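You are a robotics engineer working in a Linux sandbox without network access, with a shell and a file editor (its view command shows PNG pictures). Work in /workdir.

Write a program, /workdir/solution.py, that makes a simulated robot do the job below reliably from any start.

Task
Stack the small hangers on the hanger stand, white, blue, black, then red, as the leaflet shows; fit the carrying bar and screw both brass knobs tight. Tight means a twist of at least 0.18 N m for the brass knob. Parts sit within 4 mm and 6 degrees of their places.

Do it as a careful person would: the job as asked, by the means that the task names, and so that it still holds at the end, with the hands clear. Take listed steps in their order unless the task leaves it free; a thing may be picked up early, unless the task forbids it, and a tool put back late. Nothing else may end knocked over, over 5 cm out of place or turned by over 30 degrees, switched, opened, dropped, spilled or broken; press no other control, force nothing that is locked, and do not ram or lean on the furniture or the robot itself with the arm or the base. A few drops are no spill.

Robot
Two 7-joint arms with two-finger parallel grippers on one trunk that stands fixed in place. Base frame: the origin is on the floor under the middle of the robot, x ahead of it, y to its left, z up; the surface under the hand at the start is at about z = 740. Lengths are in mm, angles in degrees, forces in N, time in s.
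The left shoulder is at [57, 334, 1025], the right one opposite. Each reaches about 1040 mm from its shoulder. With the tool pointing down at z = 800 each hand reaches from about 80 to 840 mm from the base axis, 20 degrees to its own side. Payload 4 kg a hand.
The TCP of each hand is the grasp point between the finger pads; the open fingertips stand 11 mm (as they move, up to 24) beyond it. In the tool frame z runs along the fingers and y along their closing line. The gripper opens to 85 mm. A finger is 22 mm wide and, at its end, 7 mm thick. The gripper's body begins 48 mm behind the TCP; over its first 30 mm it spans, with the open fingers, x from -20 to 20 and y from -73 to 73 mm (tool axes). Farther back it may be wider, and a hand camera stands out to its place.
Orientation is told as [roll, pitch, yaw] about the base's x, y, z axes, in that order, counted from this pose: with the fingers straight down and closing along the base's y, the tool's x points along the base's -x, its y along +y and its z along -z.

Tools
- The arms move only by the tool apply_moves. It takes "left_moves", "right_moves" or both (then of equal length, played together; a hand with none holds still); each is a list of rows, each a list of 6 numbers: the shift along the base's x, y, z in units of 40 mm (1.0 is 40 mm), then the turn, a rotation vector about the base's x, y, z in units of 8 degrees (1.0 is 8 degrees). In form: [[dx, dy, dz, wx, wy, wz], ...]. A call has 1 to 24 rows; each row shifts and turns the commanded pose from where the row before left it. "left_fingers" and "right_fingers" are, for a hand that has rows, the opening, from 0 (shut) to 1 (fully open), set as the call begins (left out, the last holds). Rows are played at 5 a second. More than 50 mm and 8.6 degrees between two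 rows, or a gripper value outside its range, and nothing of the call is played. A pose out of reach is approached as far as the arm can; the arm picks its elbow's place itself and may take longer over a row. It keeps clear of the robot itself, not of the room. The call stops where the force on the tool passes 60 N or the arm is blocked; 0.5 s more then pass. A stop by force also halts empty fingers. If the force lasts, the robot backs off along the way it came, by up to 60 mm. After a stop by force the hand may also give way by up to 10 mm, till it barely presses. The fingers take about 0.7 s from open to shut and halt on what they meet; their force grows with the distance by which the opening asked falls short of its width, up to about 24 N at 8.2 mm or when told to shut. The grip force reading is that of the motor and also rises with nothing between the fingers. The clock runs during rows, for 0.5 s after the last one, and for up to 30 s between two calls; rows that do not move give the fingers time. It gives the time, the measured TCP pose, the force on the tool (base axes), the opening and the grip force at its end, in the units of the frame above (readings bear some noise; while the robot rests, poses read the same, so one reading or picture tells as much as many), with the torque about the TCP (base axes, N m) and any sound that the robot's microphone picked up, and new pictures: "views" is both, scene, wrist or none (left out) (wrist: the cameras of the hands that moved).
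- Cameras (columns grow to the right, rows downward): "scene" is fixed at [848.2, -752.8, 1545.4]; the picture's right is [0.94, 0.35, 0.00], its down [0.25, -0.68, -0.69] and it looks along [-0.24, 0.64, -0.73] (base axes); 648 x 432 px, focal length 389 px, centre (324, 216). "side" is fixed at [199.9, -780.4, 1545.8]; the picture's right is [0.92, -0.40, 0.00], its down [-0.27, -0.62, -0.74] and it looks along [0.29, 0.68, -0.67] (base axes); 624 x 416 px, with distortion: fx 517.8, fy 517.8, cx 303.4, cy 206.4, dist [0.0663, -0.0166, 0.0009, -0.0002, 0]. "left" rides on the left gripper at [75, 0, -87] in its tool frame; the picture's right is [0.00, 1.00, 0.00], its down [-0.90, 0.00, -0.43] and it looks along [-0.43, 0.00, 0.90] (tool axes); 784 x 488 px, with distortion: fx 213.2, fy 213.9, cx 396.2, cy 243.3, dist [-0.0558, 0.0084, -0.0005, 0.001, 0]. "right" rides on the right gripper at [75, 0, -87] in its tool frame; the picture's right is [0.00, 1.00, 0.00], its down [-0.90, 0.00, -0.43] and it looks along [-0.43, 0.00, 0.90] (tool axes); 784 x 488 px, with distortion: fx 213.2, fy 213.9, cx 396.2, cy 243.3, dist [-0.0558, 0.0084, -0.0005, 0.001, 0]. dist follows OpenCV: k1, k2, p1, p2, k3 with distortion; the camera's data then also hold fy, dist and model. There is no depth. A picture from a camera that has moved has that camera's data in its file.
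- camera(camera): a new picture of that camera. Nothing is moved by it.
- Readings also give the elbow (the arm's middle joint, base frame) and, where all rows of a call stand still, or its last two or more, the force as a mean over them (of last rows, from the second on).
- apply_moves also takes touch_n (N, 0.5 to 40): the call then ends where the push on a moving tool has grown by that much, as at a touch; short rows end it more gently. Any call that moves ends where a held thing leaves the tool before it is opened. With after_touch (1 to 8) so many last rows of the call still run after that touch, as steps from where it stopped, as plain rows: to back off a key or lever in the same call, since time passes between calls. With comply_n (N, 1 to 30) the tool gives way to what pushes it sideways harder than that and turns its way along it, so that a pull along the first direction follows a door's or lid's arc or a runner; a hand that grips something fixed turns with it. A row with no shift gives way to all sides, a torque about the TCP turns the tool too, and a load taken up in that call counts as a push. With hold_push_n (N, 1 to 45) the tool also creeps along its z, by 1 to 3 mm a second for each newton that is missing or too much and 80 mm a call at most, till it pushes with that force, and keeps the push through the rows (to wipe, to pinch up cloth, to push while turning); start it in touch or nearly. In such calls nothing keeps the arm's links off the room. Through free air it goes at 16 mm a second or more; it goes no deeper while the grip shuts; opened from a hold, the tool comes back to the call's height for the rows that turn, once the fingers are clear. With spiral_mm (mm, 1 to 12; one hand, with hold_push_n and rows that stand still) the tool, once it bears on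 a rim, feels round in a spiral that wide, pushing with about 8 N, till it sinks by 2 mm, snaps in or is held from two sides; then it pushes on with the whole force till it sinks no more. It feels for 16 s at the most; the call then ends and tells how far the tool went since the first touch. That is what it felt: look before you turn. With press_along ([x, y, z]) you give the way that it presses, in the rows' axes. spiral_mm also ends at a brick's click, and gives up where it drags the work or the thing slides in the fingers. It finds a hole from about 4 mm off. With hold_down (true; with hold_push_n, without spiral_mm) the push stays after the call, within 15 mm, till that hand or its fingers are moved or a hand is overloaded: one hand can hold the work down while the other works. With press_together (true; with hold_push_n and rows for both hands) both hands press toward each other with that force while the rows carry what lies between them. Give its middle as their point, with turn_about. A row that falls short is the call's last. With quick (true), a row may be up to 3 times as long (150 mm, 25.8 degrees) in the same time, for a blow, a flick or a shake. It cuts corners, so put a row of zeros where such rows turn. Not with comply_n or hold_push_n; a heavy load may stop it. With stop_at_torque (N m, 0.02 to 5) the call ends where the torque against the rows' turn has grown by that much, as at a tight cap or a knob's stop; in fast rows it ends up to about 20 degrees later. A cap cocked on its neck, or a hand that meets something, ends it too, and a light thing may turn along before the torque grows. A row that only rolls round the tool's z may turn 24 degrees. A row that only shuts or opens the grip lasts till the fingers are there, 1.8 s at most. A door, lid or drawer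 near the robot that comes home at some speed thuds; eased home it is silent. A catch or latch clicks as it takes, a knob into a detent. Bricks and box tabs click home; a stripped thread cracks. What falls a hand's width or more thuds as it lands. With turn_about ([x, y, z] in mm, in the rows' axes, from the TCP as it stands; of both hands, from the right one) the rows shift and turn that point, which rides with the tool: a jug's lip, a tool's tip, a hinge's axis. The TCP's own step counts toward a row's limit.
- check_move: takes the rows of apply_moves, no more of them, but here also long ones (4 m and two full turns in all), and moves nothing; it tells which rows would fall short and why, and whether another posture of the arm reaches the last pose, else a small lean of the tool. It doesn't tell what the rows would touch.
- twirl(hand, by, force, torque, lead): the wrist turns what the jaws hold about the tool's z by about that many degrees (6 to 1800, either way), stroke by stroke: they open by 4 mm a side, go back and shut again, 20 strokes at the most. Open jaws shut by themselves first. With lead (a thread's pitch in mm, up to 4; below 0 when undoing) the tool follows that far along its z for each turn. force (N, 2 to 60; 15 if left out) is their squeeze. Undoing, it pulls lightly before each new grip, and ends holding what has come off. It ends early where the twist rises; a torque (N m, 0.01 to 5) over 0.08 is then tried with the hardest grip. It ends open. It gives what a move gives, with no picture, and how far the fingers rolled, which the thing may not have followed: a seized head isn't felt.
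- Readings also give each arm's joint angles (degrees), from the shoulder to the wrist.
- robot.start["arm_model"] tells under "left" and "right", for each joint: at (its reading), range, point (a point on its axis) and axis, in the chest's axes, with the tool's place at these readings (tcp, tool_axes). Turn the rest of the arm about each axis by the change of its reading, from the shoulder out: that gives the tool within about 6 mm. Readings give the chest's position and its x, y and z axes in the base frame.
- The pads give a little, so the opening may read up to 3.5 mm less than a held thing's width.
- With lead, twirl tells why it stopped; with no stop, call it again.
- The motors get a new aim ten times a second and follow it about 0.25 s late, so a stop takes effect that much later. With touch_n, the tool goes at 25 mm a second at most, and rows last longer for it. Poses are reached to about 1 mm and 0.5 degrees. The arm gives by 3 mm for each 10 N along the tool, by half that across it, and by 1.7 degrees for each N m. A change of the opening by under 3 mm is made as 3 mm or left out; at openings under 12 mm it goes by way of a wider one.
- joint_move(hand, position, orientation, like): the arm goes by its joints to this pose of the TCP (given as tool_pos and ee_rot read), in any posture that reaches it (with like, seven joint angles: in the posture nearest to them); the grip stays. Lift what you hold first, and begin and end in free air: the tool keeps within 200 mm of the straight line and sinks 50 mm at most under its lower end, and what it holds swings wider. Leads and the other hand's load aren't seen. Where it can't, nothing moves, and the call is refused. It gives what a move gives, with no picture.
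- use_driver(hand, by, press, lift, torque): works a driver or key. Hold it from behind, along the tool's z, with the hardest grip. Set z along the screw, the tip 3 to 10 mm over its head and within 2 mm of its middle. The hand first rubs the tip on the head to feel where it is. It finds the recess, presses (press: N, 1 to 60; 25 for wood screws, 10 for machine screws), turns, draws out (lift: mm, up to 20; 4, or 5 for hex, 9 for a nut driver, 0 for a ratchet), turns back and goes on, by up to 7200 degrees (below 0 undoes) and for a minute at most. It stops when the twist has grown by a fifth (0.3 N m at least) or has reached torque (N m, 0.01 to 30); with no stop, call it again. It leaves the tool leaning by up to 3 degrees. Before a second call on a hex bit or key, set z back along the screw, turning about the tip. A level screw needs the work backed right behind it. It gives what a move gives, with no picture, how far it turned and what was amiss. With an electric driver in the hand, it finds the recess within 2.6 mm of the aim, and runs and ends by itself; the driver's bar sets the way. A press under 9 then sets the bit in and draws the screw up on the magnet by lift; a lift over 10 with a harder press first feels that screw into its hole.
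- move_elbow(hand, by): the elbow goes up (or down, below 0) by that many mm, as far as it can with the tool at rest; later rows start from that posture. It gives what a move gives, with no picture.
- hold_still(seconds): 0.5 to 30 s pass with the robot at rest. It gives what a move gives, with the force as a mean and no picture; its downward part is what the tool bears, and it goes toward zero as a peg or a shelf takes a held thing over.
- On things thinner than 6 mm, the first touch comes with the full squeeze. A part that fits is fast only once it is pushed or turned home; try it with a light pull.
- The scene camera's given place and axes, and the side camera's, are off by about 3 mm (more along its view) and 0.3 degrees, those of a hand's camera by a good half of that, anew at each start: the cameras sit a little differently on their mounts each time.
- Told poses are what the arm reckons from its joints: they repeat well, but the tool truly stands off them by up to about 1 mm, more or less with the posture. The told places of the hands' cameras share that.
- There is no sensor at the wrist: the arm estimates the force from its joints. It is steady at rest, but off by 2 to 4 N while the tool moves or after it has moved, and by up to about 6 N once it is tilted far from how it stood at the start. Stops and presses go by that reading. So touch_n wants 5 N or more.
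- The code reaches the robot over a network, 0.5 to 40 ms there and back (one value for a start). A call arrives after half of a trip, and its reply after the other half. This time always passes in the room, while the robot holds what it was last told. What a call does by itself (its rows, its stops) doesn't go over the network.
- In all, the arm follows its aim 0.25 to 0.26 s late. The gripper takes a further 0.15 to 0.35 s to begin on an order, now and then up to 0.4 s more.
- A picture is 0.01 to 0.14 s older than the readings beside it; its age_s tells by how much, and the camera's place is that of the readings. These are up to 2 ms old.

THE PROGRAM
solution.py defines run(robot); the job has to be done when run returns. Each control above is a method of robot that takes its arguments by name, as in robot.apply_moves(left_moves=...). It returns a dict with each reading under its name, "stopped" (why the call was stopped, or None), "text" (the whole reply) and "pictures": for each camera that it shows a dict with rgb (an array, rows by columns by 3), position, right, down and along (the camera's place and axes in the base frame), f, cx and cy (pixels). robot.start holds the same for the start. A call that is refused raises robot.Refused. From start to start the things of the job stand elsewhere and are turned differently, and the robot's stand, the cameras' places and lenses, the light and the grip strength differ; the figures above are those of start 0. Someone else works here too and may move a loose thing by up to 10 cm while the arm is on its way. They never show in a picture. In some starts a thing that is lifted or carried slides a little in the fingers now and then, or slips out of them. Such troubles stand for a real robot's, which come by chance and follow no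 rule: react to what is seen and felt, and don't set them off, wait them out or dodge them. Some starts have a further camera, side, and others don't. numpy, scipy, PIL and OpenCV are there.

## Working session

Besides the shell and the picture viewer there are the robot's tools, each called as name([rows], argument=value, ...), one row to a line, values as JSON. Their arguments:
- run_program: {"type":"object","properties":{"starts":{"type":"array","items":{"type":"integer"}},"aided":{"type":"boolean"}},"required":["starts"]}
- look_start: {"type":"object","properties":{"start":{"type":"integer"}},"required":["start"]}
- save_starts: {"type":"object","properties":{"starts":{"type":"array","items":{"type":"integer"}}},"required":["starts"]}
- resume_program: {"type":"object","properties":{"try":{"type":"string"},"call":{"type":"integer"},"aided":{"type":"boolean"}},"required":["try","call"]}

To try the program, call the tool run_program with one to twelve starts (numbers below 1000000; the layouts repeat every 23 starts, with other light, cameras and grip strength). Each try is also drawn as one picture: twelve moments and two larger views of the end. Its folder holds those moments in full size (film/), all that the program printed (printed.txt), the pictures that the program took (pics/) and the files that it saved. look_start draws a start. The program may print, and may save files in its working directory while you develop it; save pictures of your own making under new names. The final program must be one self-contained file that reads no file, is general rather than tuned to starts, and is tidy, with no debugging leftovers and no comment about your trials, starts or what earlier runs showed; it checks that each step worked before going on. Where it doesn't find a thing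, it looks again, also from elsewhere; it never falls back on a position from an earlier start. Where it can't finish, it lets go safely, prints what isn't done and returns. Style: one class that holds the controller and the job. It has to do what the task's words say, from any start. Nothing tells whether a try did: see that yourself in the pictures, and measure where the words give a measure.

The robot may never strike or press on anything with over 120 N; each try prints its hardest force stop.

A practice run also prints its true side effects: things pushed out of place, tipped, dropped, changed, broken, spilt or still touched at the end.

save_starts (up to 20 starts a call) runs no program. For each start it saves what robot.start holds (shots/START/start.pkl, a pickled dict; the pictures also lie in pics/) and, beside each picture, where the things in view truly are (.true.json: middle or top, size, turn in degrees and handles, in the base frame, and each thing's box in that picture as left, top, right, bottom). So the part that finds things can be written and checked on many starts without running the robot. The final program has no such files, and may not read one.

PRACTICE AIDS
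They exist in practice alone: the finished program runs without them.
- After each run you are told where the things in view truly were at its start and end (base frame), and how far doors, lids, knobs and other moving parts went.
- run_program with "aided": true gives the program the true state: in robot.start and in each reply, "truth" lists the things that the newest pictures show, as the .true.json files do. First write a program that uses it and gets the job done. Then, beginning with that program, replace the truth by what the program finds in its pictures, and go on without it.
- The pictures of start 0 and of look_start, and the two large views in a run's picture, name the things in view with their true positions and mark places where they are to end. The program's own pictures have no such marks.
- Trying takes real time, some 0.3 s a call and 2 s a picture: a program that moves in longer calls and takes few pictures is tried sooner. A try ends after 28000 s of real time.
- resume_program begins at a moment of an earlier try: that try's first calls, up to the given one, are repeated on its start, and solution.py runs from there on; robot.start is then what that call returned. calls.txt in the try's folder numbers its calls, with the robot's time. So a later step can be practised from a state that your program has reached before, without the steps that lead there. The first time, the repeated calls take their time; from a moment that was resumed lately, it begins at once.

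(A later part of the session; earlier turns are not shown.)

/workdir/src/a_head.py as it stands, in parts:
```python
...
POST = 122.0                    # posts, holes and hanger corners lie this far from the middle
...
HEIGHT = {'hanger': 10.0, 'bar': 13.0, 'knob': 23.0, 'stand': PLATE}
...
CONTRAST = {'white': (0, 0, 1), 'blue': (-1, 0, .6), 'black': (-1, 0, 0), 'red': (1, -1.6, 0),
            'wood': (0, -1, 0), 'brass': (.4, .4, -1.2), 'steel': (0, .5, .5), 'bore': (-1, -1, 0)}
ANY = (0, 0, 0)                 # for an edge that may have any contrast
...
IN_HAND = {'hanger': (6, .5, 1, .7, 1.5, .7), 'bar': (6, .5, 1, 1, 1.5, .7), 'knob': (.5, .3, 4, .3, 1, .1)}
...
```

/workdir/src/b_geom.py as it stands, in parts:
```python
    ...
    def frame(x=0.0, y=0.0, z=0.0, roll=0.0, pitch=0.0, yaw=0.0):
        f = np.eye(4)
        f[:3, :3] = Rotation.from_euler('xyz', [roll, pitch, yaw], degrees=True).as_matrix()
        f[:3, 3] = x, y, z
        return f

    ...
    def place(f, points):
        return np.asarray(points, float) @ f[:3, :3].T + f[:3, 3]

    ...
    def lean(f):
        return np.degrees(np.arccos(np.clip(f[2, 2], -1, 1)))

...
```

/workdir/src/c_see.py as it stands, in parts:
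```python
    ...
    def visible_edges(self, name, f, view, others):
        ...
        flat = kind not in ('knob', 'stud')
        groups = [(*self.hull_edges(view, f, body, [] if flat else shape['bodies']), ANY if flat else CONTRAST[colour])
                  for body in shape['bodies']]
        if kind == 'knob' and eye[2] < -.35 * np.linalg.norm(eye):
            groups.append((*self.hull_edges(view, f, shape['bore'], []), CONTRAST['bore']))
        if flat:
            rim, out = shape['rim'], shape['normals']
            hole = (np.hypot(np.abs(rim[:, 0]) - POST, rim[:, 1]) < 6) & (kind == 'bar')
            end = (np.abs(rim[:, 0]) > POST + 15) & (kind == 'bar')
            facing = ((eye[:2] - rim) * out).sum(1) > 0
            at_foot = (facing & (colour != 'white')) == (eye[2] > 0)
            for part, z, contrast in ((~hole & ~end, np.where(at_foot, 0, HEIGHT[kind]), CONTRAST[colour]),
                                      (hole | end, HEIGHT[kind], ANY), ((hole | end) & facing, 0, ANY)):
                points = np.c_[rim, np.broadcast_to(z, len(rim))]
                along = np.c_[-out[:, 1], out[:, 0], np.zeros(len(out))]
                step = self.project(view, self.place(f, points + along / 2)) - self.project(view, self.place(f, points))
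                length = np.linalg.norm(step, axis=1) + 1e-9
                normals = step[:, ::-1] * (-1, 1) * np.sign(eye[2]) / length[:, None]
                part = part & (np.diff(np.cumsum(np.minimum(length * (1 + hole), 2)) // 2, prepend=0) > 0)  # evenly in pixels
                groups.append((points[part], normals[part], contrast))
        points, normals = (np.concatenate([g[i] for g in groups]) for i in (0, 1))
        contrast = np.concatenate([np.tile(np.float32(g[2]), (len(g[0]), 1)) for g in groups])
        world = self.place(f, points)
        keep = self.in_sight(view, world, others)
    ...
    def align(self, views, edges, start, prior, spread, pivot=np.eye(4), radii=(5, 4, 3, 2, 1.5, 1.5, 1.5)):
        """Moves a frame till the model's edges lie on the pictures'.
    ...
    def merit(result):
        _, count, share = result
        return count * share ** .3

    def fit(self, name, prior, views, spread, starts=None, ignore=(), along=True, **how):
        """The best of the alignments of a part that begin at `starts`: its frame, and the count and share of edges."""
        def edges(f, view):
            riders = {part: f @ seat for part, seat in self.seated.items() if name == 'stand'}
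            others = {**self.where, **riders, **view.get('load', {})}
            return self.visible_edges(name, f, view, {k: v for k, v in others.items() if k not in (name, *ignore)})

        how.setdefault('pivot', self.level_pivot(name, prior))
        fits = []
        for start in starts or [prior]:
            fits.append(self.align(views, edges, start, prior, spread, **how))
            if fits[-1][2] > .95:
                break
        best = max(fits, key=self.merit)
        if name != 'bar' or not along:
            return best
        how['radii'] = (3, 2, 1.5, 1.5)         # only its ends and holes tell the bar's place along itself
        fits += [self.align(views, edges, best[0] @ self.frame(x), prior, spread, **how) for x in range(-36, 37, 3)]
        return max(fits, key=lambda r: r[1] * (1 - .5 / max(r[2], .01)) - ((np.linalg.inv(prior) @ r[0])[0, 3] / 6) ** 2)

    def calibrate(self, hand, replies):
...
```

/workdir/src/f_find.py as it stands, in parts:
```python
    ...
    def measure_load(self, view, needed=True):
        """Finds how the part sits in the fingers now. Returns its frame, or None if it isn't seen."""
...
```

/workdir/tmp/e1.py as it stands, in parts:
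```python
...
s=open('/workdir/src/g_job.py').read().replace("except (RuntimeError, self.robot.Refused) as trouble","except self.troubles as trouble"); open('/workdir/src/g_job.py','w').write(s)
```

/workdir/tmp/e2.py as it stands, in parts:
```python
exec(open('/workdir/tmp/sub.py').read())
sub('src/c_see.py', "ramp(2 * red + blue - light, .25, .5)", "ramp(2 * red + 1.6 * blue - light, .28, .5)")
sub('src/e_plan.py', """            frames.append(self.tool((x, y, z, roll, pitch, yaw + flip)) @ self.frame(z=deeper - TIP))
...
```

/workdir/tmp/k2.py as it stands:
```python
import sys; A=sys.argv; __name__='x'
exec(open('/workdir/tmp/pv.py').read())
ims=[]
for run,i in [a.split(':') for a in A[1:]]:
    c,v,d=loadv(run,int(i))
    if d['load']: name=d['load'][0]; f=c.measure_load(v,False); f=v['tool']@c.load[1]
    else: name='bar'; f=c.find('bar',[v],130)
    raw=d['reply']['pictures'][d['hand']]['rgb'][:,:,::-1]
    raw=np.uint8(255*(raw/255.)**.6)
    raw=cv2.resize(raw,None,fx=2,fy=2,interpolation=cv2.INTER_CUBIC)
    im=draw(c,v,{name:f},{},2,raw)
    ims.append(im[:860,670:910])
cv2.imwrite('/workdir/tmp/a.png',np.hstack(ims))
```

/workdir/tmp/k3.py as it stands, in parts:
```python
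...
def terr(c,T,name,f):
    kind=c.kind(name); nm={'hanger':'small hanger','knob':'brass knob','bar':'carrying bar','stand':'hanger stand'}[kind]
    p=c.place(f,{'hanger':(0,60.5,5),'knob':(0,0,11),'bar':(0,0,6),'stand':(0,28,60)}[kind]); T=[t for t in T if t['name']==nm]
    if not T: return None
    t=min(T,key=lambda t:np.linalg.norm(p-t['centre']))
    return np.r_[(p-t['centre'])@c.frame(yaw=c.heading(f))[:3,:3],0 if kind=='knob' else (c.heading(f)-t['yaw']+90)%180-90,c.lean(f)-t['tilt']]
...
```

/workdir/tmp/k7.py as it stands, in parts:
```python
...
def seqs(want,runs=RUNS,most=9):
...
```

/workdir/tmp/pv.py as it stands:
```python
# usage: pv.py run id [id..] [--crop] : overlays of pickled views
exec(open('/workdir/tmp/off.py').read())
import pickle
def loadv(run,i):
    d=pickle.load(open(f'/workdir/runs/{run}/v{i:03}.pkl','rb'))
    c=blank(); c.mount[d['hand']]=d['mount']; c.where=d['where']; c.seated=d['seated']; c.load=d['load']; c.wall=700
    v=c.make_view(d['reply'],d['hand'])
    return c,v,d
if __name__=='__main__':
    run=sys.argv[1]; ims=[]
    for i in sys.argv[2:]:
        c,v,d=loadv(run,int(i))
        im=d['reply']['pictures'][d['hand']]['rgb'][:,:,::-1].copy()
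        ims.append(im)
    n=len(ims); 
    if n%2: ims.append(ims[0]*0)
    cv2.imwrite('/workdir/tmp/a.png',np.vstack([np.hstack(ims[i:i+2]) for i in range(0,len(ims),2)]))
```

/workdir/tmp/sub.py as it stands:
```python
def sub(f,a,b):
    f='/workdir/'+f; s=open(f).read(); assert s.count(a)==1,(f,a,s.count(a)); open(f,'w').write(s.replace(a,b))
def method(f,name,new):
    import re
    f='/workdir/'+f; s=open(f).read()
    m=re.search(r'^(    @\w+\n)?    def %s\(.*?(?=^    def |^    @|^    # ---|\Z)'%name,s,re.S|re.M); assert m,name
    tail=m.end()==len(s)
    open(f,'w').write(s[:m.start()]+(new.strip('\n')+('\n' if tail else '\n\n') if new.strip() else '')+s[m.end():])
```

```bash
cd /workdir; cat > tmp/s4.py <<'EOF'
import sys,re; A=sys.argv; __name__='x'
exec(open('/workdir/tmp/pv.py').read())
R=[]
for log in sorted(glob.glob('/workdir/runs/02[2-8]_*/log.txt'))[int(A[1])::2]:
    run=log.split('/')[-2]; L_=open(log).read().split('\n'); prev=None
    for k,line in enumerate(L_):
        m=re.search(r'fit measure_load (white|blue|black|red|bar) \[(\d+)\].* sh([\d.]+)',line)
        if not m: continue
        nxt=' '.join(L_[k+1:k+3]); before=' '.join(L_[k-3:k])
        kind='near' if 'fit aim' in nxt else 'mid' if 'lower ->' in before and ('LOWER' in nxt or 'thread_on' in ' '.join(L_[k+1:k+4])) and 'THREAD_ON' not in nxt else 'far'
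        if kind!='far' and (m[1]=='bar' or int(m[2])%3==0):
            try: c,v,d=loadv(run,int(m[2]))
            except Exception: continue
            name,held=c.load; prior=v['tool']@held; res=[]
            old=c.fit; 
            def spy(*a,**k): r=old(*a,**k); res.append(r); return r
            c.fit=spy; c.measure_load(v,False); f,n,sh=res[0]
            same=old(name,prior,[v],(.05,)*6,None,tuple(c.where),along=False,radii=(1.5,))
            H=np.array([(122,0,0),(-122,0,0)]); D=(c.place(f,H)-c.place(prior,H))@prior[:3,:3]
            R.append((run,int(m[2]),name,kind,prev,sh,c.merit(same)/c.merit(res[0]),np.abs(D).max(0)))
        prev=float(m[3])
pickle.dump(R,open(f'/workdir/tmp/s4_{A[1]}.pkl','wb'))
EOF
(python3 tmp/s4.py 0 & python3 tmp/s4.py 1; wait); python3 - <<'EOF'
import pickle,numpy as np
np.set_printoptions(precision=2,suppress=True,linewidth=170)
R=pickle.load(open('/workdir/tmp/s4_0.pkl','rb'))+pickle.load(open('/workdir/tmp/s4_1.pkl','rb'))
for bar in (1,0):
  for kind in ('near','mid'):
    X=[r for r in R if (r[2]=='bar')==bar and r[3]==kind]
    print(bar,kind,len(X),'ratio',np.percentile([r[6] for r in X],[0,5,10,25,50,75]),'D xy',np.percentile([np.hypot(*r[7][:2]) for r in X],[25,50,75,90,100]))
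    for r in sorted(X,key=lambda r:r[6]):
        if r[6]<.85 or r[7].max()>2.5: print('  ',r[0],r[1],r[2],r[4],'%.2f ratio %.2f'%r[5:7],r[7])
EOF
```

```text
1 near 59 ratio [0.17 0.48 0.71 0.92 0.97 0.98] D xy [ 0.15  0.37  0.86  2.22 20.86]
   028_start31 47 bar 0.8 0.49 ratio 0.17 [1.17 5.47 7.25]
   025_start4 49 bar 0.6 0.65 ratio 0.33 [9.96 3.32 9.03]
   028_start23 60 bar 0.97 0.49 ratio 0.42 [0.64 0.89 2.51]
   028_start23 48 bar 0.97 0.54 ratio 0.49 [2.77 1.14 4.41]
   025_start12 44 bar 0.97 0.94 ratio 0.68 [0.08 0.74 1.46]
   025_start4 52 bar 0.52 0.71 ratio 0.70 [16.28  0.16  1.14]
   025_start14 39 bar 0.79 0.78 ratio 0.71 [2.23 0.49 1.43]
   025_start4 55 bar 0.5 0.71 ratio 0.75 [20.86  0.03  0.95]
   027_start4 77 bar 0.95 0.70 ratio 0.83 [0.04 0.52 0.74]
   028_start34 41 bar 0.77 0.75 ratio 0.85 [0.22 0.34 1.57]
   028_start33 36 bar 0.84 0.65 ratio 1.14 [0.55 0.98 2.84]
1 mid 59 ratio [0.12 0.32 0.55 0.75 0.93 0.98] D xy [0.24 0.5  1.23 3.05 6.52]
   028_start31 51 bar 0.48 0.51 ratio 0.12 [ 0.87  0.98 12.76]
   028_start31 54 bar 0.52 0.52 ratio 0.14 [ 0.46  1.61 12.44]
   028_start23 52 bar 0.58 0.46 ratio 0.23 [2.45 1.57 4.64]
   028_start31 48 bar 0.49 0.37 ratio 0.33 [3.69 3.64 1.72]
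   025_start15 47 bar 0.65 0.63 ratio 0.47 [0.9  0.87 2.91]
   025_start4 50 bar 0.49 0.49 ratio 0.49 [6.38 1.31 5.  ]
   028_start33 37 bar 0.65 0.72 ratio 0.57 [0.45 0.66 1.44]
   028_start31 57 bar 0.69 0.67 ratio 0.62 [0.13 1.01 1.68]
   025_start14 43 bar 0.76 0.73 ratio 0.65 [3.09 0.53 1.67]
   028_start24 37 bar 0.7 0.66 ratio 0.69 [0.4  0.66 0.49]
   028_start23 61 bar 0.49 0.49 ratio 0.69 [0.16 0.29 2.17]
   028_start23 58 bar 0.55 0.56 ratio 0.71 [0.76 0.32 1.91]
   026_start0 70 bar 0.64 0.63 ratio 0.73 [0.22 1.01 1.04]
   025_start4 53 bar 0.53 0.50 ratio 0.73 [5.63 0.45 1.55]
   028_start23 55 bar 0.54 0.55 ratio 0.75 [0.27 0.07 1.4 ]
   025_start14 52 bar 0.79 0.75 ratio 0.75 [3.24 0.4  0.4 ]
   026_start3 81 bar 0.65 0.60 ratio 0.77 [0.11 1.2  1.18]
   024_start8 37 bar 0.79 0.73 ratio 0.77 [1.   0.65 0.9 ]
   025_start4 56 bar 0.6 0.56 ratio 0.81 [3.5  0.44 2.04]
   025_start12 45 bar 0.96 0.94 ratio 0.83 [0.11 0.6  0.77]
   025_start14 46 bar 0.77 0.75 ratio 0.85 [3.01 0.33 0.52]
   025_start14 40 bar 0.77 0.73 ratio 0.93 [2.67 0.21 0.22]
   026_start2 70 bar 0.67 0.67 ratio 0.98 [0.98 0.29 3.19]
0 near 117 ratio [0.19 0.9  0.94 0.97 0.99 1.  ] D xy [0.07 0.14 0.26 0.47 1.99]
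   028_start23 33 black 0.95 0.81 ratio 0.19 [0.03 0.41 2.8 ]
   026_start11 129 red 0.88 0.91 ratio 0.29 [0.13 0.77 3.44]
   027_start20 30 blue 0.93 0.95 ratio 0.36 [ 0.98  0.19 14.3 ]
   026_start22 63 red 0.84 0.79 ratio 0.49 [0.67 0.95 6.71]
   025_start19 30 red 0.91 0.83 ratio 0.82 [0.04 0.58 1.38]
0 mid 48 ratio [0.73 0.8  0.88 0.92 0.97 0.99] D xy [0.17 0.28 0.5  0.66 1.03]
   026_start11 75 red 0.8 0.84 ratio 0.73 [0.06 0.84 0.6 ]
   027_start12 51 black 0.91 0.66 ratio 0.76 [0.49 0.85 0.82]
   027_start1 54 black 0.78 0.69 ratio 0.79 [0.25 0.63 0.25]
   026_start11 69 red 0.79 0.87 ratio 0.81 [0.28 0.94 1.04]
```

```bash
cd /workdir; python3 tmp/k2.py 028_start23:44 028_start23:45 028_start23:47 028_start23:48 028_start23:52 028_start23:59 028_start23:60
```

```text
(no output)
```

View /workdir/tmp/a.png

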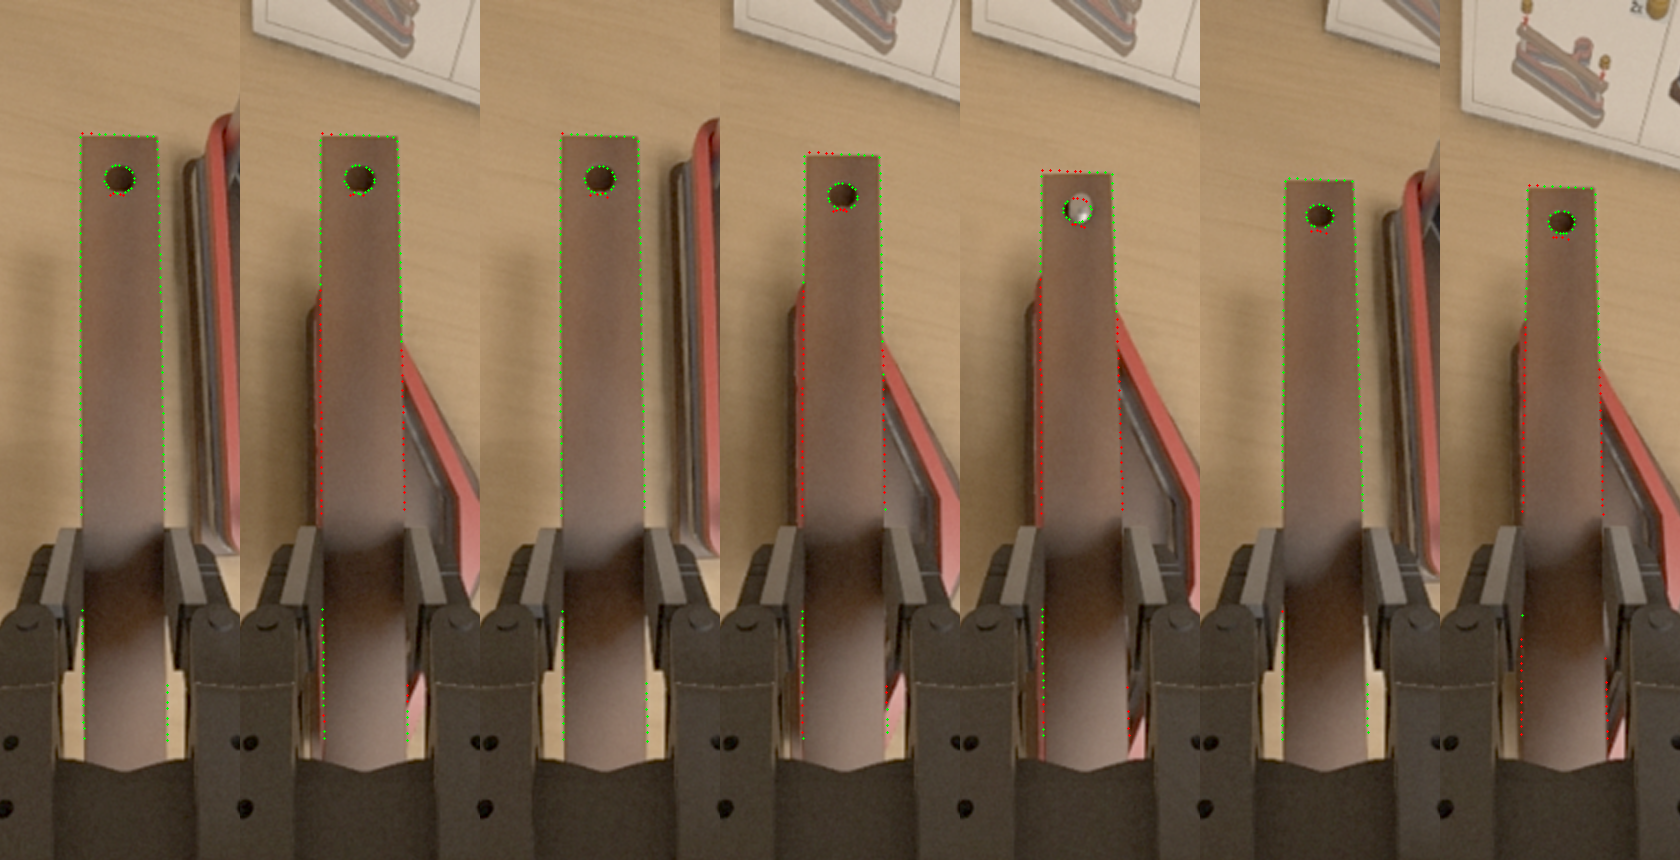

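```bash
cd /workdir; cat tmp/k3.py | head -30; cat > tmp/s5.py <<'EOF'
import sys; VV=sys.argv[1:]; sys.argv=sys.argv[:1]
exec(open('/workdir/tmp/k7.py').read())
runs=[l.split('/')[-2] for l in sorted(glob.glob('/workdir/runs/02[2-7]_*/log.txt'))]
S=[s for s in seqs('bar',runs,7) if len(s[1])>=3]
print(len(S),sum(len(s[1]) for s in S))
C={}
def go2(label,first,later,contrast):
    CONTRAST['wood']=contrast; E=[]; SH=[]
    for run,ids in S:
        load=None
        for k,i in enumerate(ids):
            c,v,d=loadv(run,i)
            if load: c.load=load
            IN_HAND['bar']=later if k>1 else first
            res=[]; old=c.fit
            def spy(*a,**k): r=old(*a,**k); res.append(r); return r
            c.fit=spy; c.measure_load(v,False); load=c.load
            e=terr(c,d["reply"].get("truth") or [],load[0],v["tool"]@load[1])
            if e is None or k==0: continue
            if abs(e[4])>90: e[4]=c.lean(v["tool"]@load[1])-(180-(c.lean(v["tool"]@load[1])-e[4]))
            E.append(e); SH.append(res[0][2])
    E=np.array(E); print(label,len(E),'rms',np.sqrt((E**2).mean(0)),'p95',np.percentile(np.abs(E),95,axis=0),'max',np.abs(E).max(0),'share',np.percentile(SH,[5,25,50]),flush=True)
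V={'0':((6,.5,1,1,1.5,.7),(6,.5,1,1,1.5,.7),(0,-1,0)),
   '1':((6,.5,1,1,1.5,.7),(6,.5,1,1,1.5,.7),ANY),
   '2':((6,.7,1.5,3,3,1),(1,.7,1.5,2,3,1),ANY),
   '3':((6,.7,1.5,3,3,1),(1,.7,1.5,2,3,1),(0,-1,0)),
   '4':((6,.5,1,3,3,1),(.5,.5,1,1.5,3,.7),ANY),
   '5':((6,.5,1,3,3,1),(6,.5,1,1.5,3,.7),ANY)}
for k in VV: go2(k,*V[k])
EOF
(timeout 560 python3 tmp/s5.py 0 2 > tmp/o1.txt 2>&1 & timeout 560 python3 tmp/s5.py 1 3 > tmp/o2.txt 2>&1; wait); cat tmp/o1.txt tmp/o2.txt
```

```text
import sys; A=sys.argv; __name__='x'
exec(open('/workdir/tmp/pv.py').read())
import re,os
def terr(c,T,name,f):
    kind=c.kind(name); nm={'hanger':'small hanger','knob':'brass knob','bar':'carrying bar','stand':'hanger stand'}[kind]
    p=c.place(f,{'hanger':(0,60.5,5),'knob':(0,0,11),'bar':(0,0,6),'stand':(0,28,60)}[kind]); T=[t for t in T if t['name']==nm]
    if not T: return None
    t=min(T,key=lambda t:np.linalg.norm(p-t['centre']))
    return np.r_[(p-t['centre'])@c.frame(yaw=c.heading(f))[:3,:3],0 if kind=='knob' else (c.heading(f)-t['yaw']+90)%180-90,c.lean(f)-t['tilt']]
def evalu(runs,want,verbose=True):
  E=[]
  for run in runs:
    load=None; out=[]
    for line in open(f'/workdir/runs/{run}/log.txt'):
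        if 'PICK' in line: load=None
        m=re.search(r'fit measure_load (.*) \[(\d+)\]',line)
        if m and Caddy.kind(m[1])==want:
            c,v,d=loadv(run,int(m[2]))
            if load: c.load=load
            R=[]; fit=c.fit; c.fit=lambda *a,**k:(R.append(fit(*a,**k)),R[-1])[1]
            t=time.time(); f=c.measure_load(v,False); load=c.load; e=terr(c,d["reply"]["truth"],m[1],v["tool"]@load[1])
            if e is None: continue
            E.append(np.r_[e,R[-1][2],time.time()-t]); out.append(f"{m[2]}:{e[0]:.1f},{e[1]:.1f},{e[2]:.1f}|{R[-1][2]:.2f}")
    if verbose: print(run,*out)
  E=np.array(E); print('mean',E.mean(0),'\nsd',E.std(0),'\nmax',np.abs(E).max(0),'min share',E[:,5].min())
if len(A)>1: evalu(A[2:],A[1])
29 127
0 98 rms [3.98 0.56 1.5  0.54 3.45] p95 [11.02  1.22  2.36  0.67  3.29] max [25.08  1.54  9.44  3.47 27.65] share [0.53 0.65 0.7 ]
2 98 rms [3.07 0.54 1.14 0.45 2.46] p95 [5.42 1.02 1.87 0.66 2.51] max [20.34  1.41  5.    2.97 21.06] share [0.76 0.84 0.88]
29 127
1 98 rms [5.2  0.59 1.5  0.57 3.33] p95 [10.01  1.24  2.49  0.66  3.27] max [32.39  2.22  9.18  3.88 26.15] share [0.75 0.83 0.87]
3 98 rms [5.07 0.54 1.41 0.43 2.01] p95 [1.84 1.06 1.87 0.68 2.65] max [36.39  1.51  8.37  2.58 16.15] share [0.54 0.66 0.71]
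```

```bash
cd /workdir; python3 - <<'EOF'
s=open('tmp/s5.py').read()
s=s.replace("E.append(e); SH.append(res[0][2])","""SH.append(res[0][2])
            if abs(e[0])>2.5 or abs(e[4])>3: print('   ',label,run,i,k,e,'%.2f'%res[0][2])
            else: E.append(e)""")
open('tmp/s5.py','w').write(s)
EOF
(timeout 560 python3 tmp/s5.py 0 2 5 > tmp/o1.txt 2>&1 & timeout 560 python3 tmp/s5.py 1 3 4 > tmp/o2.txt 2>&1; wait); cat tmp/o1.txt tmp/o2.txt
```

```text
29 127
    0 024_start15 42 1 [ 3.11  0.6   0.18  0.26 -1.25] 0.66
    0 025_start14 35 1 [-11.28  -0.85   2.34   0.28  -2.49] 0.78
    0 025_start14 36 2 [-9.72 -0.97  1.06  0.66 -3.27] 0.77
    0 025_start14 37 3 [-7.9  -1.11  0.82  0.73 -3.3 ] 0.75
    0 025_start14 38 4 [-11.02  -0.51   2.68  -0.3   -3.29] 0.78
    0 025_start14 39 5 [-13.89  -0.55   2.46   0.48  -3.28] 0.77
    0 025_start14 40 6 [-11.81  -0.85   1.69   0.5   -2.87] 0.72
    0 025_start17 37 1 [ 11.02   1.54   9.44  -3.47 -27.65] 0.25
    0 025_start17 38 2 [ 25.08   0.92   4.74  -2.21 -15.96] 0.34
    0 025_start4 53 6 [-0.78 -0.3  -4.14  0.58 -3.62] 0.59
    0 027_start20 66 2 [ 2.01  0.13  0.83 -0.2  -3.85] 0.59
0 87 rms [0.76 0.51 0.89 0.33 0.84] p95 [1.56 1.16 1.82 0.61 2.01] max [2.2  1.51 2.06 0.83 2.75] share [0.53 0.65 0.7 ]
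    2 025_start14 35 1 [-5.86 -0.76  0.86  0.31 -1.93] 0.96
    2 025_start14 36 2 [-5.36 -0.97  0.39  0.7  -2.46] 0.89
    2 025_start14 37 3 [-5.37 -1.15  0.49  0.73 -2.57] 0.89
    2 025_start14 38 4 [-5.27 -0.34  0.3  -0.2  -2.02] 0.94
    2 025_start14 39 5 [-6.16 -0.51  1.02  0.52 -2.25] 0.89
    2 025_start14 40 6 [-5.75 -0.91  0.86  0.5  -1.9 ] 0.86
    2 025_start17 37 1 [ 16.38   0.93   5.    -2.97 -21.06] 0.46
    2 025_start17 38 2 [20.34  0.28  0.56 -0.23 -3.62] 0.67
    2 027_start20 66 2 [ 1.54  0.14 -0.03 -0.16 -3.32] 0.90
2 89 rms [0.73 0.52 1.05 0.33 1.04] p95 [1.48 0.99 1.84 0.56 2.24] max [1.92 1.41 3.01 0.92 2.66] share [0.76 0.84 0.88]
    5 025_start14 35 1 [-6.33 -0.93  2.76  0.26 -2.55] 0.95
    5 025_start14 38 4 [-3.8  -0.46  1.33 -0.25 -2.36] 0.91
    5 025_start14 39 5 [-6.63 -0.55  1.31  0.52 -2.15] 0.89
    5 025_start14 40 6 [-4.73 -0.91  0.71  0.51 -1.78] 0.88
    5 025_start17 37 1 [ 22.59   1.76   9.07  -3.2  -20.86] 0.44
    5 025_start17 38 2 [30.56  0.48  5.74 -0.5  -6.89] 0.62
    5 027_start20 66 2 [ 2.24  0.24  0.49 -0.19 -3.52] 0.89
5 91 rms [0.71 0.52 0.96 0.34 1.05] p95 [1.41 1.1  1.88 0.6  2.52] max [1.79 1.37 3.12 0.9  2.78] share [0.76 0.84 0.88]
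29 127
    1 024_start15 42 1 [ 2.63  0.58 -0.02  0.27 -1.11] 0.83
    1 025_start14 35 1 [-8.4  -0.95  2.77  0.15 -3.08] 0.93
    1 025_start14 36 2 [-9.76 -1.    1.2   0.65 -3.27] 0.89
    1 025_start14 37 3 [-8.12 -1.15  0.89  0.71 -3.27] 0.89
    1 025_start14 38 4 [-11.43  -0.53   2.7   -0.31  -3.29] 0.90
    1 025_start14 39 5 [-14.23  -0.6    2.46   0.46  -3.23] 0.89
    1 025_start14 40 6 [-11.68  -0.89   1.72   0.48  -2.82] 0.86
    1 025_start17 37 1 [ 28.99   2.22   9.18  -3.88 -26.15] 0.41
    1 025_start17 38 2 [ 32.39   1.46   4.66  -2.34 -15.95] 0.46
    1 025_start4 50 3 [-0.88 -0.75 -2.08  0.1  -3.09] 0.72
    1 025_start4 53 6 [-0.86 -0.32 -4.23  0.54 -3.79] 0.70
    1 027_start20 66 2 [ 2.37  0.23  0.53 -0.21 -3.49] 0.89
1 86 rms [0.73 0.5  0.88 0.33 0.78] p95 [1.63 1.01 1.82 0.57 1.52] max [1.86 1.4  2.02 0.91 2.81] share [0.75 0.83 0.87]
    3 025_start14 36 2 [ 0.78 -0.94  0.97  0.68 -3.25] 0.75
    3 025_start14 37 3 [ 0.57 -1.04 -0.33  0.75 -3.06] 0.75
    3 025_start17 37 1 [ 33.7    0.67   8.37  -2.58 -16.15] 0.36
    3 025_start17 38 2 [36.39 -0.04  4.43 -0.28 -4.23] 0.53
3 94 rms [0.79 0.53 1.05 0.33 1.02] p95 [1.78 1.06 1.85 0.6  2.36] max [1.94 1.51 3.06 0.86 2.85] share [0.54 0.66 0.71]
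    4 025_start14 35 1 [-6.33 -0.93  2.76  0.26 -2.55] 0.95
    4 025_start14 36 2 [-6.07 -1.06  0.85  0.67 -2.25] 0.89
    4 025_start14 37 3 [-6.12 -1.2   0.63  0.73 -2.27] 0.89
    4 025_start14 38 4 [-5.76 -0.55  1.91 -0.28 -2.33] 0.90
    4 025_start14 39 5 [-6.84 -0.59  1.58  0.51 -1.98] 0.88
    4 025_start14 40 6 [-6.49 -0.93  1.01  0.51 -1.56] 0.86
    4 025_start17 37 1 [ 22.59   1.76   9.07  -3.2  -20.86] 0.44
    4 025_start17 38 2 [25.66  0.53  5.3  -0.21 -4.54] 0.68
    4 027_start20 66 2 [ 2.12  0.23  0.45 -0.19 -3.56] 0.89
4 89 rms [0.77 0.51 0.98 0.33 1.01] p95 [1.6  0.97 1.89 0.57 2.38] max [1.91 1.35 3.11 0.92 2.81] share [0.77 0.84 0.88]
```

```bash
cd /workdir; cat > tmp/e3.py <<'EOF'
exec(open('/workdir/tmp/sub.py').read())
sub('src/c_see.py', """            end = (np.abs(rim[:, 0]) > POST + 15) & (kind == 'bar')
            facing = ((eye[:2] - rim) * out).sum(1) > 0
            at_foot = (facing & (colour != 'white')) == (eye[2] > 0)
            for part, z, contrast in ((~hole & ~end, np.where(at_foot, 0, HEIGHT[kind]), CONTRAST[colour]),
                                      (hole | end, HEIGHT[kind], ANY), ((hole | end) & facing, 0, ANY)):
""", """            facing = ((eye[:2] - rim) * out).sum(1) > 0
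            at_foot = (facing & (colour != 'white')) == (eye[2] > 0)
            rims = [(True, np.where(at_foot, 0, HEIGHT[kind]), CONTRAST[colour])]
            if kind == 'bar':       # its shine can make it lighter or darker than what lies behind it
                rims = [(facing | (eye[2] > 0), HEIGHT[kind], ANY), (facing | (eye[2] < 0), 0, ANY)]
            for part, z, contrast in rims:
""")
sub('src/c_see.py', """        if name != 'bar' or not along:
            return best
        how['radii'] = (3, 2, 1.5, 1.5)         # only its ends and holes tell the bar's place along itself
        fits += [self.align(views, edges, best[0] @ self.frame(x), prior, spread, **how) for x in range(-36, 37, 3)]
        return max(fits, key=lambda r: r[1] * (1 - .5 / max(r[2], .01)) - ((np.linalg.inv(prior) @ r[0])[0, 3] / 6) ** 2)
""", """        if name != 'bar' or not along or best[2] > .9:
            return best
        how['radii'] = (3, 2, 1.5, 1.5)         # only its ends and holes tell the bar's place along itself
        fits += [self.align(views, edges, best[0] @ self.frame(x), prior @ self.frame(x), spread, **how)
                 for x in range(-36, 37, 3)]
        return max(fits, key=lambda r: r[1] * (1 - .5 / max(r[2], .01))
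                   - 3 * np.log1p((np.linalg.inv(prior) @ r[0])[0, 3] ** 2 / 4))
""")
EOF
python3 tmp/e3.py; python3 - <<'EOF'
s=open('/workdir/tmp/s5.py').read()
s=s.replace("for k in VV:","""V['a']=((2,.7,1.5,3,3,1),)*2+((0,-1,0),)
V['b']=((1,.7,1.5,3,3,1),)*2+((0,-1,0),)
V['c']=((1,.5,1,2,2,.7),)*2+((0,-1,0),)
V['d']=((1,.7,2,5,5,1),)*2+((0,-1,0),)
for k in VV:""")
open('/workdir/tmp/s5.py','w').write(s)
EOF
(timeout 560 python3 tmp/s5.py a c > tmp/o1.txt 2>&1 & timeout 560 python3 tmp/s5.py b d > tmp/o2.txt 2>&1; wait); cat tmp/o1.txt tmp/o2.txt
```

```text
29 127
    a 025_start12 43 1 [ 0.03 -0.21  0.76 -0.36  3.95] 0.92
    a 025_start12 45 3 [ 0.24 -0.58 -0.73  0.25  3.37] 0.94
    a 025_start14 35 1 [-6.78 -0.77  1.24  0.3  -2.09] 0.95
    a 025_start14 36 2 [-6.16 -0.97  0.52  0.68 -2.73] 0.88
    a 025_start14 37 3 [-6.03 -1.13  0.54  0.73 -2.93] 0.88
    a 025_start14 38 4 [-6.49 -0.34  0.42 -0.21 -2.13] 0.92
    a 025_start14 39 5 [-7.24 -0.5   1.13  0.53 -2.38] 0.89
    a 025_start14 40 6 [-6.62 -0.9   0.94  0.5  -2.08] 0.86
    a 025_start17 37 1 [ 14.56   1.37   8.    -2.7  -17.29] 0.44
    a 025_start17 38 2 [ 3.15  0.69  0.86  0.05 -2.06] 0.84
    a 027_start20 65 1 [ 2.83 -0.09  0.89  0.5  -1.76] 0.80
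    a 027_start20 66 2 [ 2.75  0.29  0.68 -0.22 -3.34] 0.90
a 86 rms [0.71 0.5  1.05 0.33 1.  ] p95 [1.48 0.93 1.81 0.56 2.18] max [2.15 1.38 3.   0.91 2.77] share [0.78 0.84 0.88]
    c 025_start12 43 1 [ 0.02 -0.27  0.56 -0.37  3.96] 0.93
    c 025_start14 35 1 [-6.44 -0.94  2.69  0.21 -2.8 ] 0.93
    c 025_start14 36 2 [-6.24 -1.01  0.84  0.67 -2.77] 0.88
    c 025_start14 37 3 [-6.27 -1.14  0.62  0.73 -2.86] 0.89
    c 025_start14 38 4 [-5.79 -0.64  2.87 -0.35 -3.14] 0.86
    c 025_start14 39 5 [-6.87 -0.71  2.92  0.44 -2.69] 0.85
    c 025_start14 40 6 [-6.72 -0.97  1.44  0.47 -1.99] 0.85
    c 025_start17 37 1 [ 12.31   1.83   8.86  -3.83 -24.65] 0.38
    c 025_start17 38 2 [16.22  0.4   3.77 -0.89 -7.57] 0.57
    c 025_start19 37 1 [-4.74  0.47 -0.34 -0.38  0.74] 0.94
    c 025_start19 38 2 [-3.78  1.34 -0.61 -0.91  0.75] 0.82
    c 025_start19 39 3 [-3.57  1.28 -1.21 -0.09  0.52] 0.82
    c 026_start22 75 1 [-22.39   0.51  -0.15   0.33   0.69] 0.92
    c 026_start22 76 2 [-21.25   0.17  -0.42  -0.28  -0.58] 0.82
    c 026_start22 77 3 [-21.72  -0.53  -0.42  -0.2   -0.58] 0.81
    c 027_start20 66 2 [ 2.08  0.17  0.49 -0.21 -3.69] 0.90
c 82 rms [0.66 0.45 0.97 0.32 1.05] p95 [1.26 0.84 1.89 0.56 2.31] max [1.68 1.25 3.45 0.76 2.97] share [0.76 0.84 0.87]
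29 127
    b 025_start12 43 1 [ 0.03 -0.22  0.74 -0.36  3.95] 0.92
    b 025_start12 45 3 [ 0.24 -0.58 -0.74  0.25  3.38] 0.94
    b 025_start14 35 1 [-6.55 -0.76  1.19  0.29 -2.13] 0.95
    b 025_start14 36 2 [-6.07 -0.96  0.5   0.68 -2.81] 0.89
    b 025_start14 37 3 [-6.08 -1.13  0.51  0.73 -3.01] 0.88
    b 025_start14 38 4 [-5.97 -0.33  0.42 -0.2  -2.12] 0.93
    b 025_start14 39 5 [-6.87 -0.49  1.08  0.53 -2.41] 0.89
    b 025_start14 40 6 [-6.44 -0.9   0.91  0.5  -2.12] 0.87
    b 025_start17 37 1 [  9.43   1.69   8.22  -3.52 -22.28] 0.38
    b 025_start17 38 2 [ 9.96  0.52  2.8  -0.21 -4.76] 0.76
    b 025_start19 37 1 [-4.71  0.47 -0.32 -0.38  0.76] 0.94
    b 025_start19 38 2 [-3.76  1.32 -0.57 -0.92  0.7 ] 0.81
    b 025_start19 39 3 [-3.54  1.3  -1.19 -0.08  0.52] 0.81
    b 027_start20 66 2 [ 1.93  0.17  0.17 -0.2  -3.59] 0.89
b 84 rms [0.71 0.45 0.97 0.32 0.98] p95 [1.49 0.84 1.69 0.56 2.17] max [1.91 1.26 3.07 0.77 2.98] share [0.76 0.84 0.88]
    d 025_start12 43 1 [ 0.03 -0.2   0.8  -0.36  3.94] 0.92
    d 025_start12 45 3 [ 0.24 -0.6  -0.75  0.24  3.44] 0.94
    d 025_start14 35 1 [-6.49 -0.79  0.88  0.27 -1.98] 0.96
    d 025_start14 36 2 [-5.99 -0.94  0.5   0.69 -2.83] 0.89
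    d 025_start14 37 3 [-6.01 -1.12  0.53  0.72 -3.14] 0.88
    d 025_start14 38 4 [-5.81 -0.23 -0.14 -0.21 -2.3 ] 0.95
    d 025_start14 39 5 [-6.66 -0.42  1.    0.53 -2.87] 0.88
    d 025_start14 40 6 [-6.24 -0.85  0.88  0.5  -2.6 ] 0.87
    d 025_start15 46 2 [ 0.15 -1.52  0.91 -0.32 10.46] 0.78
    d 025_start15 47 3 [-0.22 -1.4   2.68 -0.64 13.03] 0.75
    d 025_start17 37 1 [  7.09   1.49   6.79  -2.87 -17.93] 0.44
    d 025_start17 38 2 [ 7.03  0.83  1.86  0.05 -3.54] 0.82
    d 025_start19 37 1 [-4.71  0.48 -0.33 -0.37  0.78] 0.94
    d 025_start19 38 2 [-3.75  1.34 -0.62 -0.9   0.74] 0.82
    d 025_start19 39 3 [-3.52  1.29 -1.19 -0.08  0.52] 0.81
    d 025_start4 48 1 [-0.48 -0.6  -1.59 -0.3   3.96] 0.81
    d 027_start6 69 3 [ 3.3  -0.22 -0.07  0.55  1.15] 0.83
d 81 rms [0.75 0.47 0.96 0.3  1.18] p95 [1.66 0.9  1.71 0.54 2.5 ] max [2.01 1.44 2.94 0.63 2.92] share [0.77 0.82 0.88]
```

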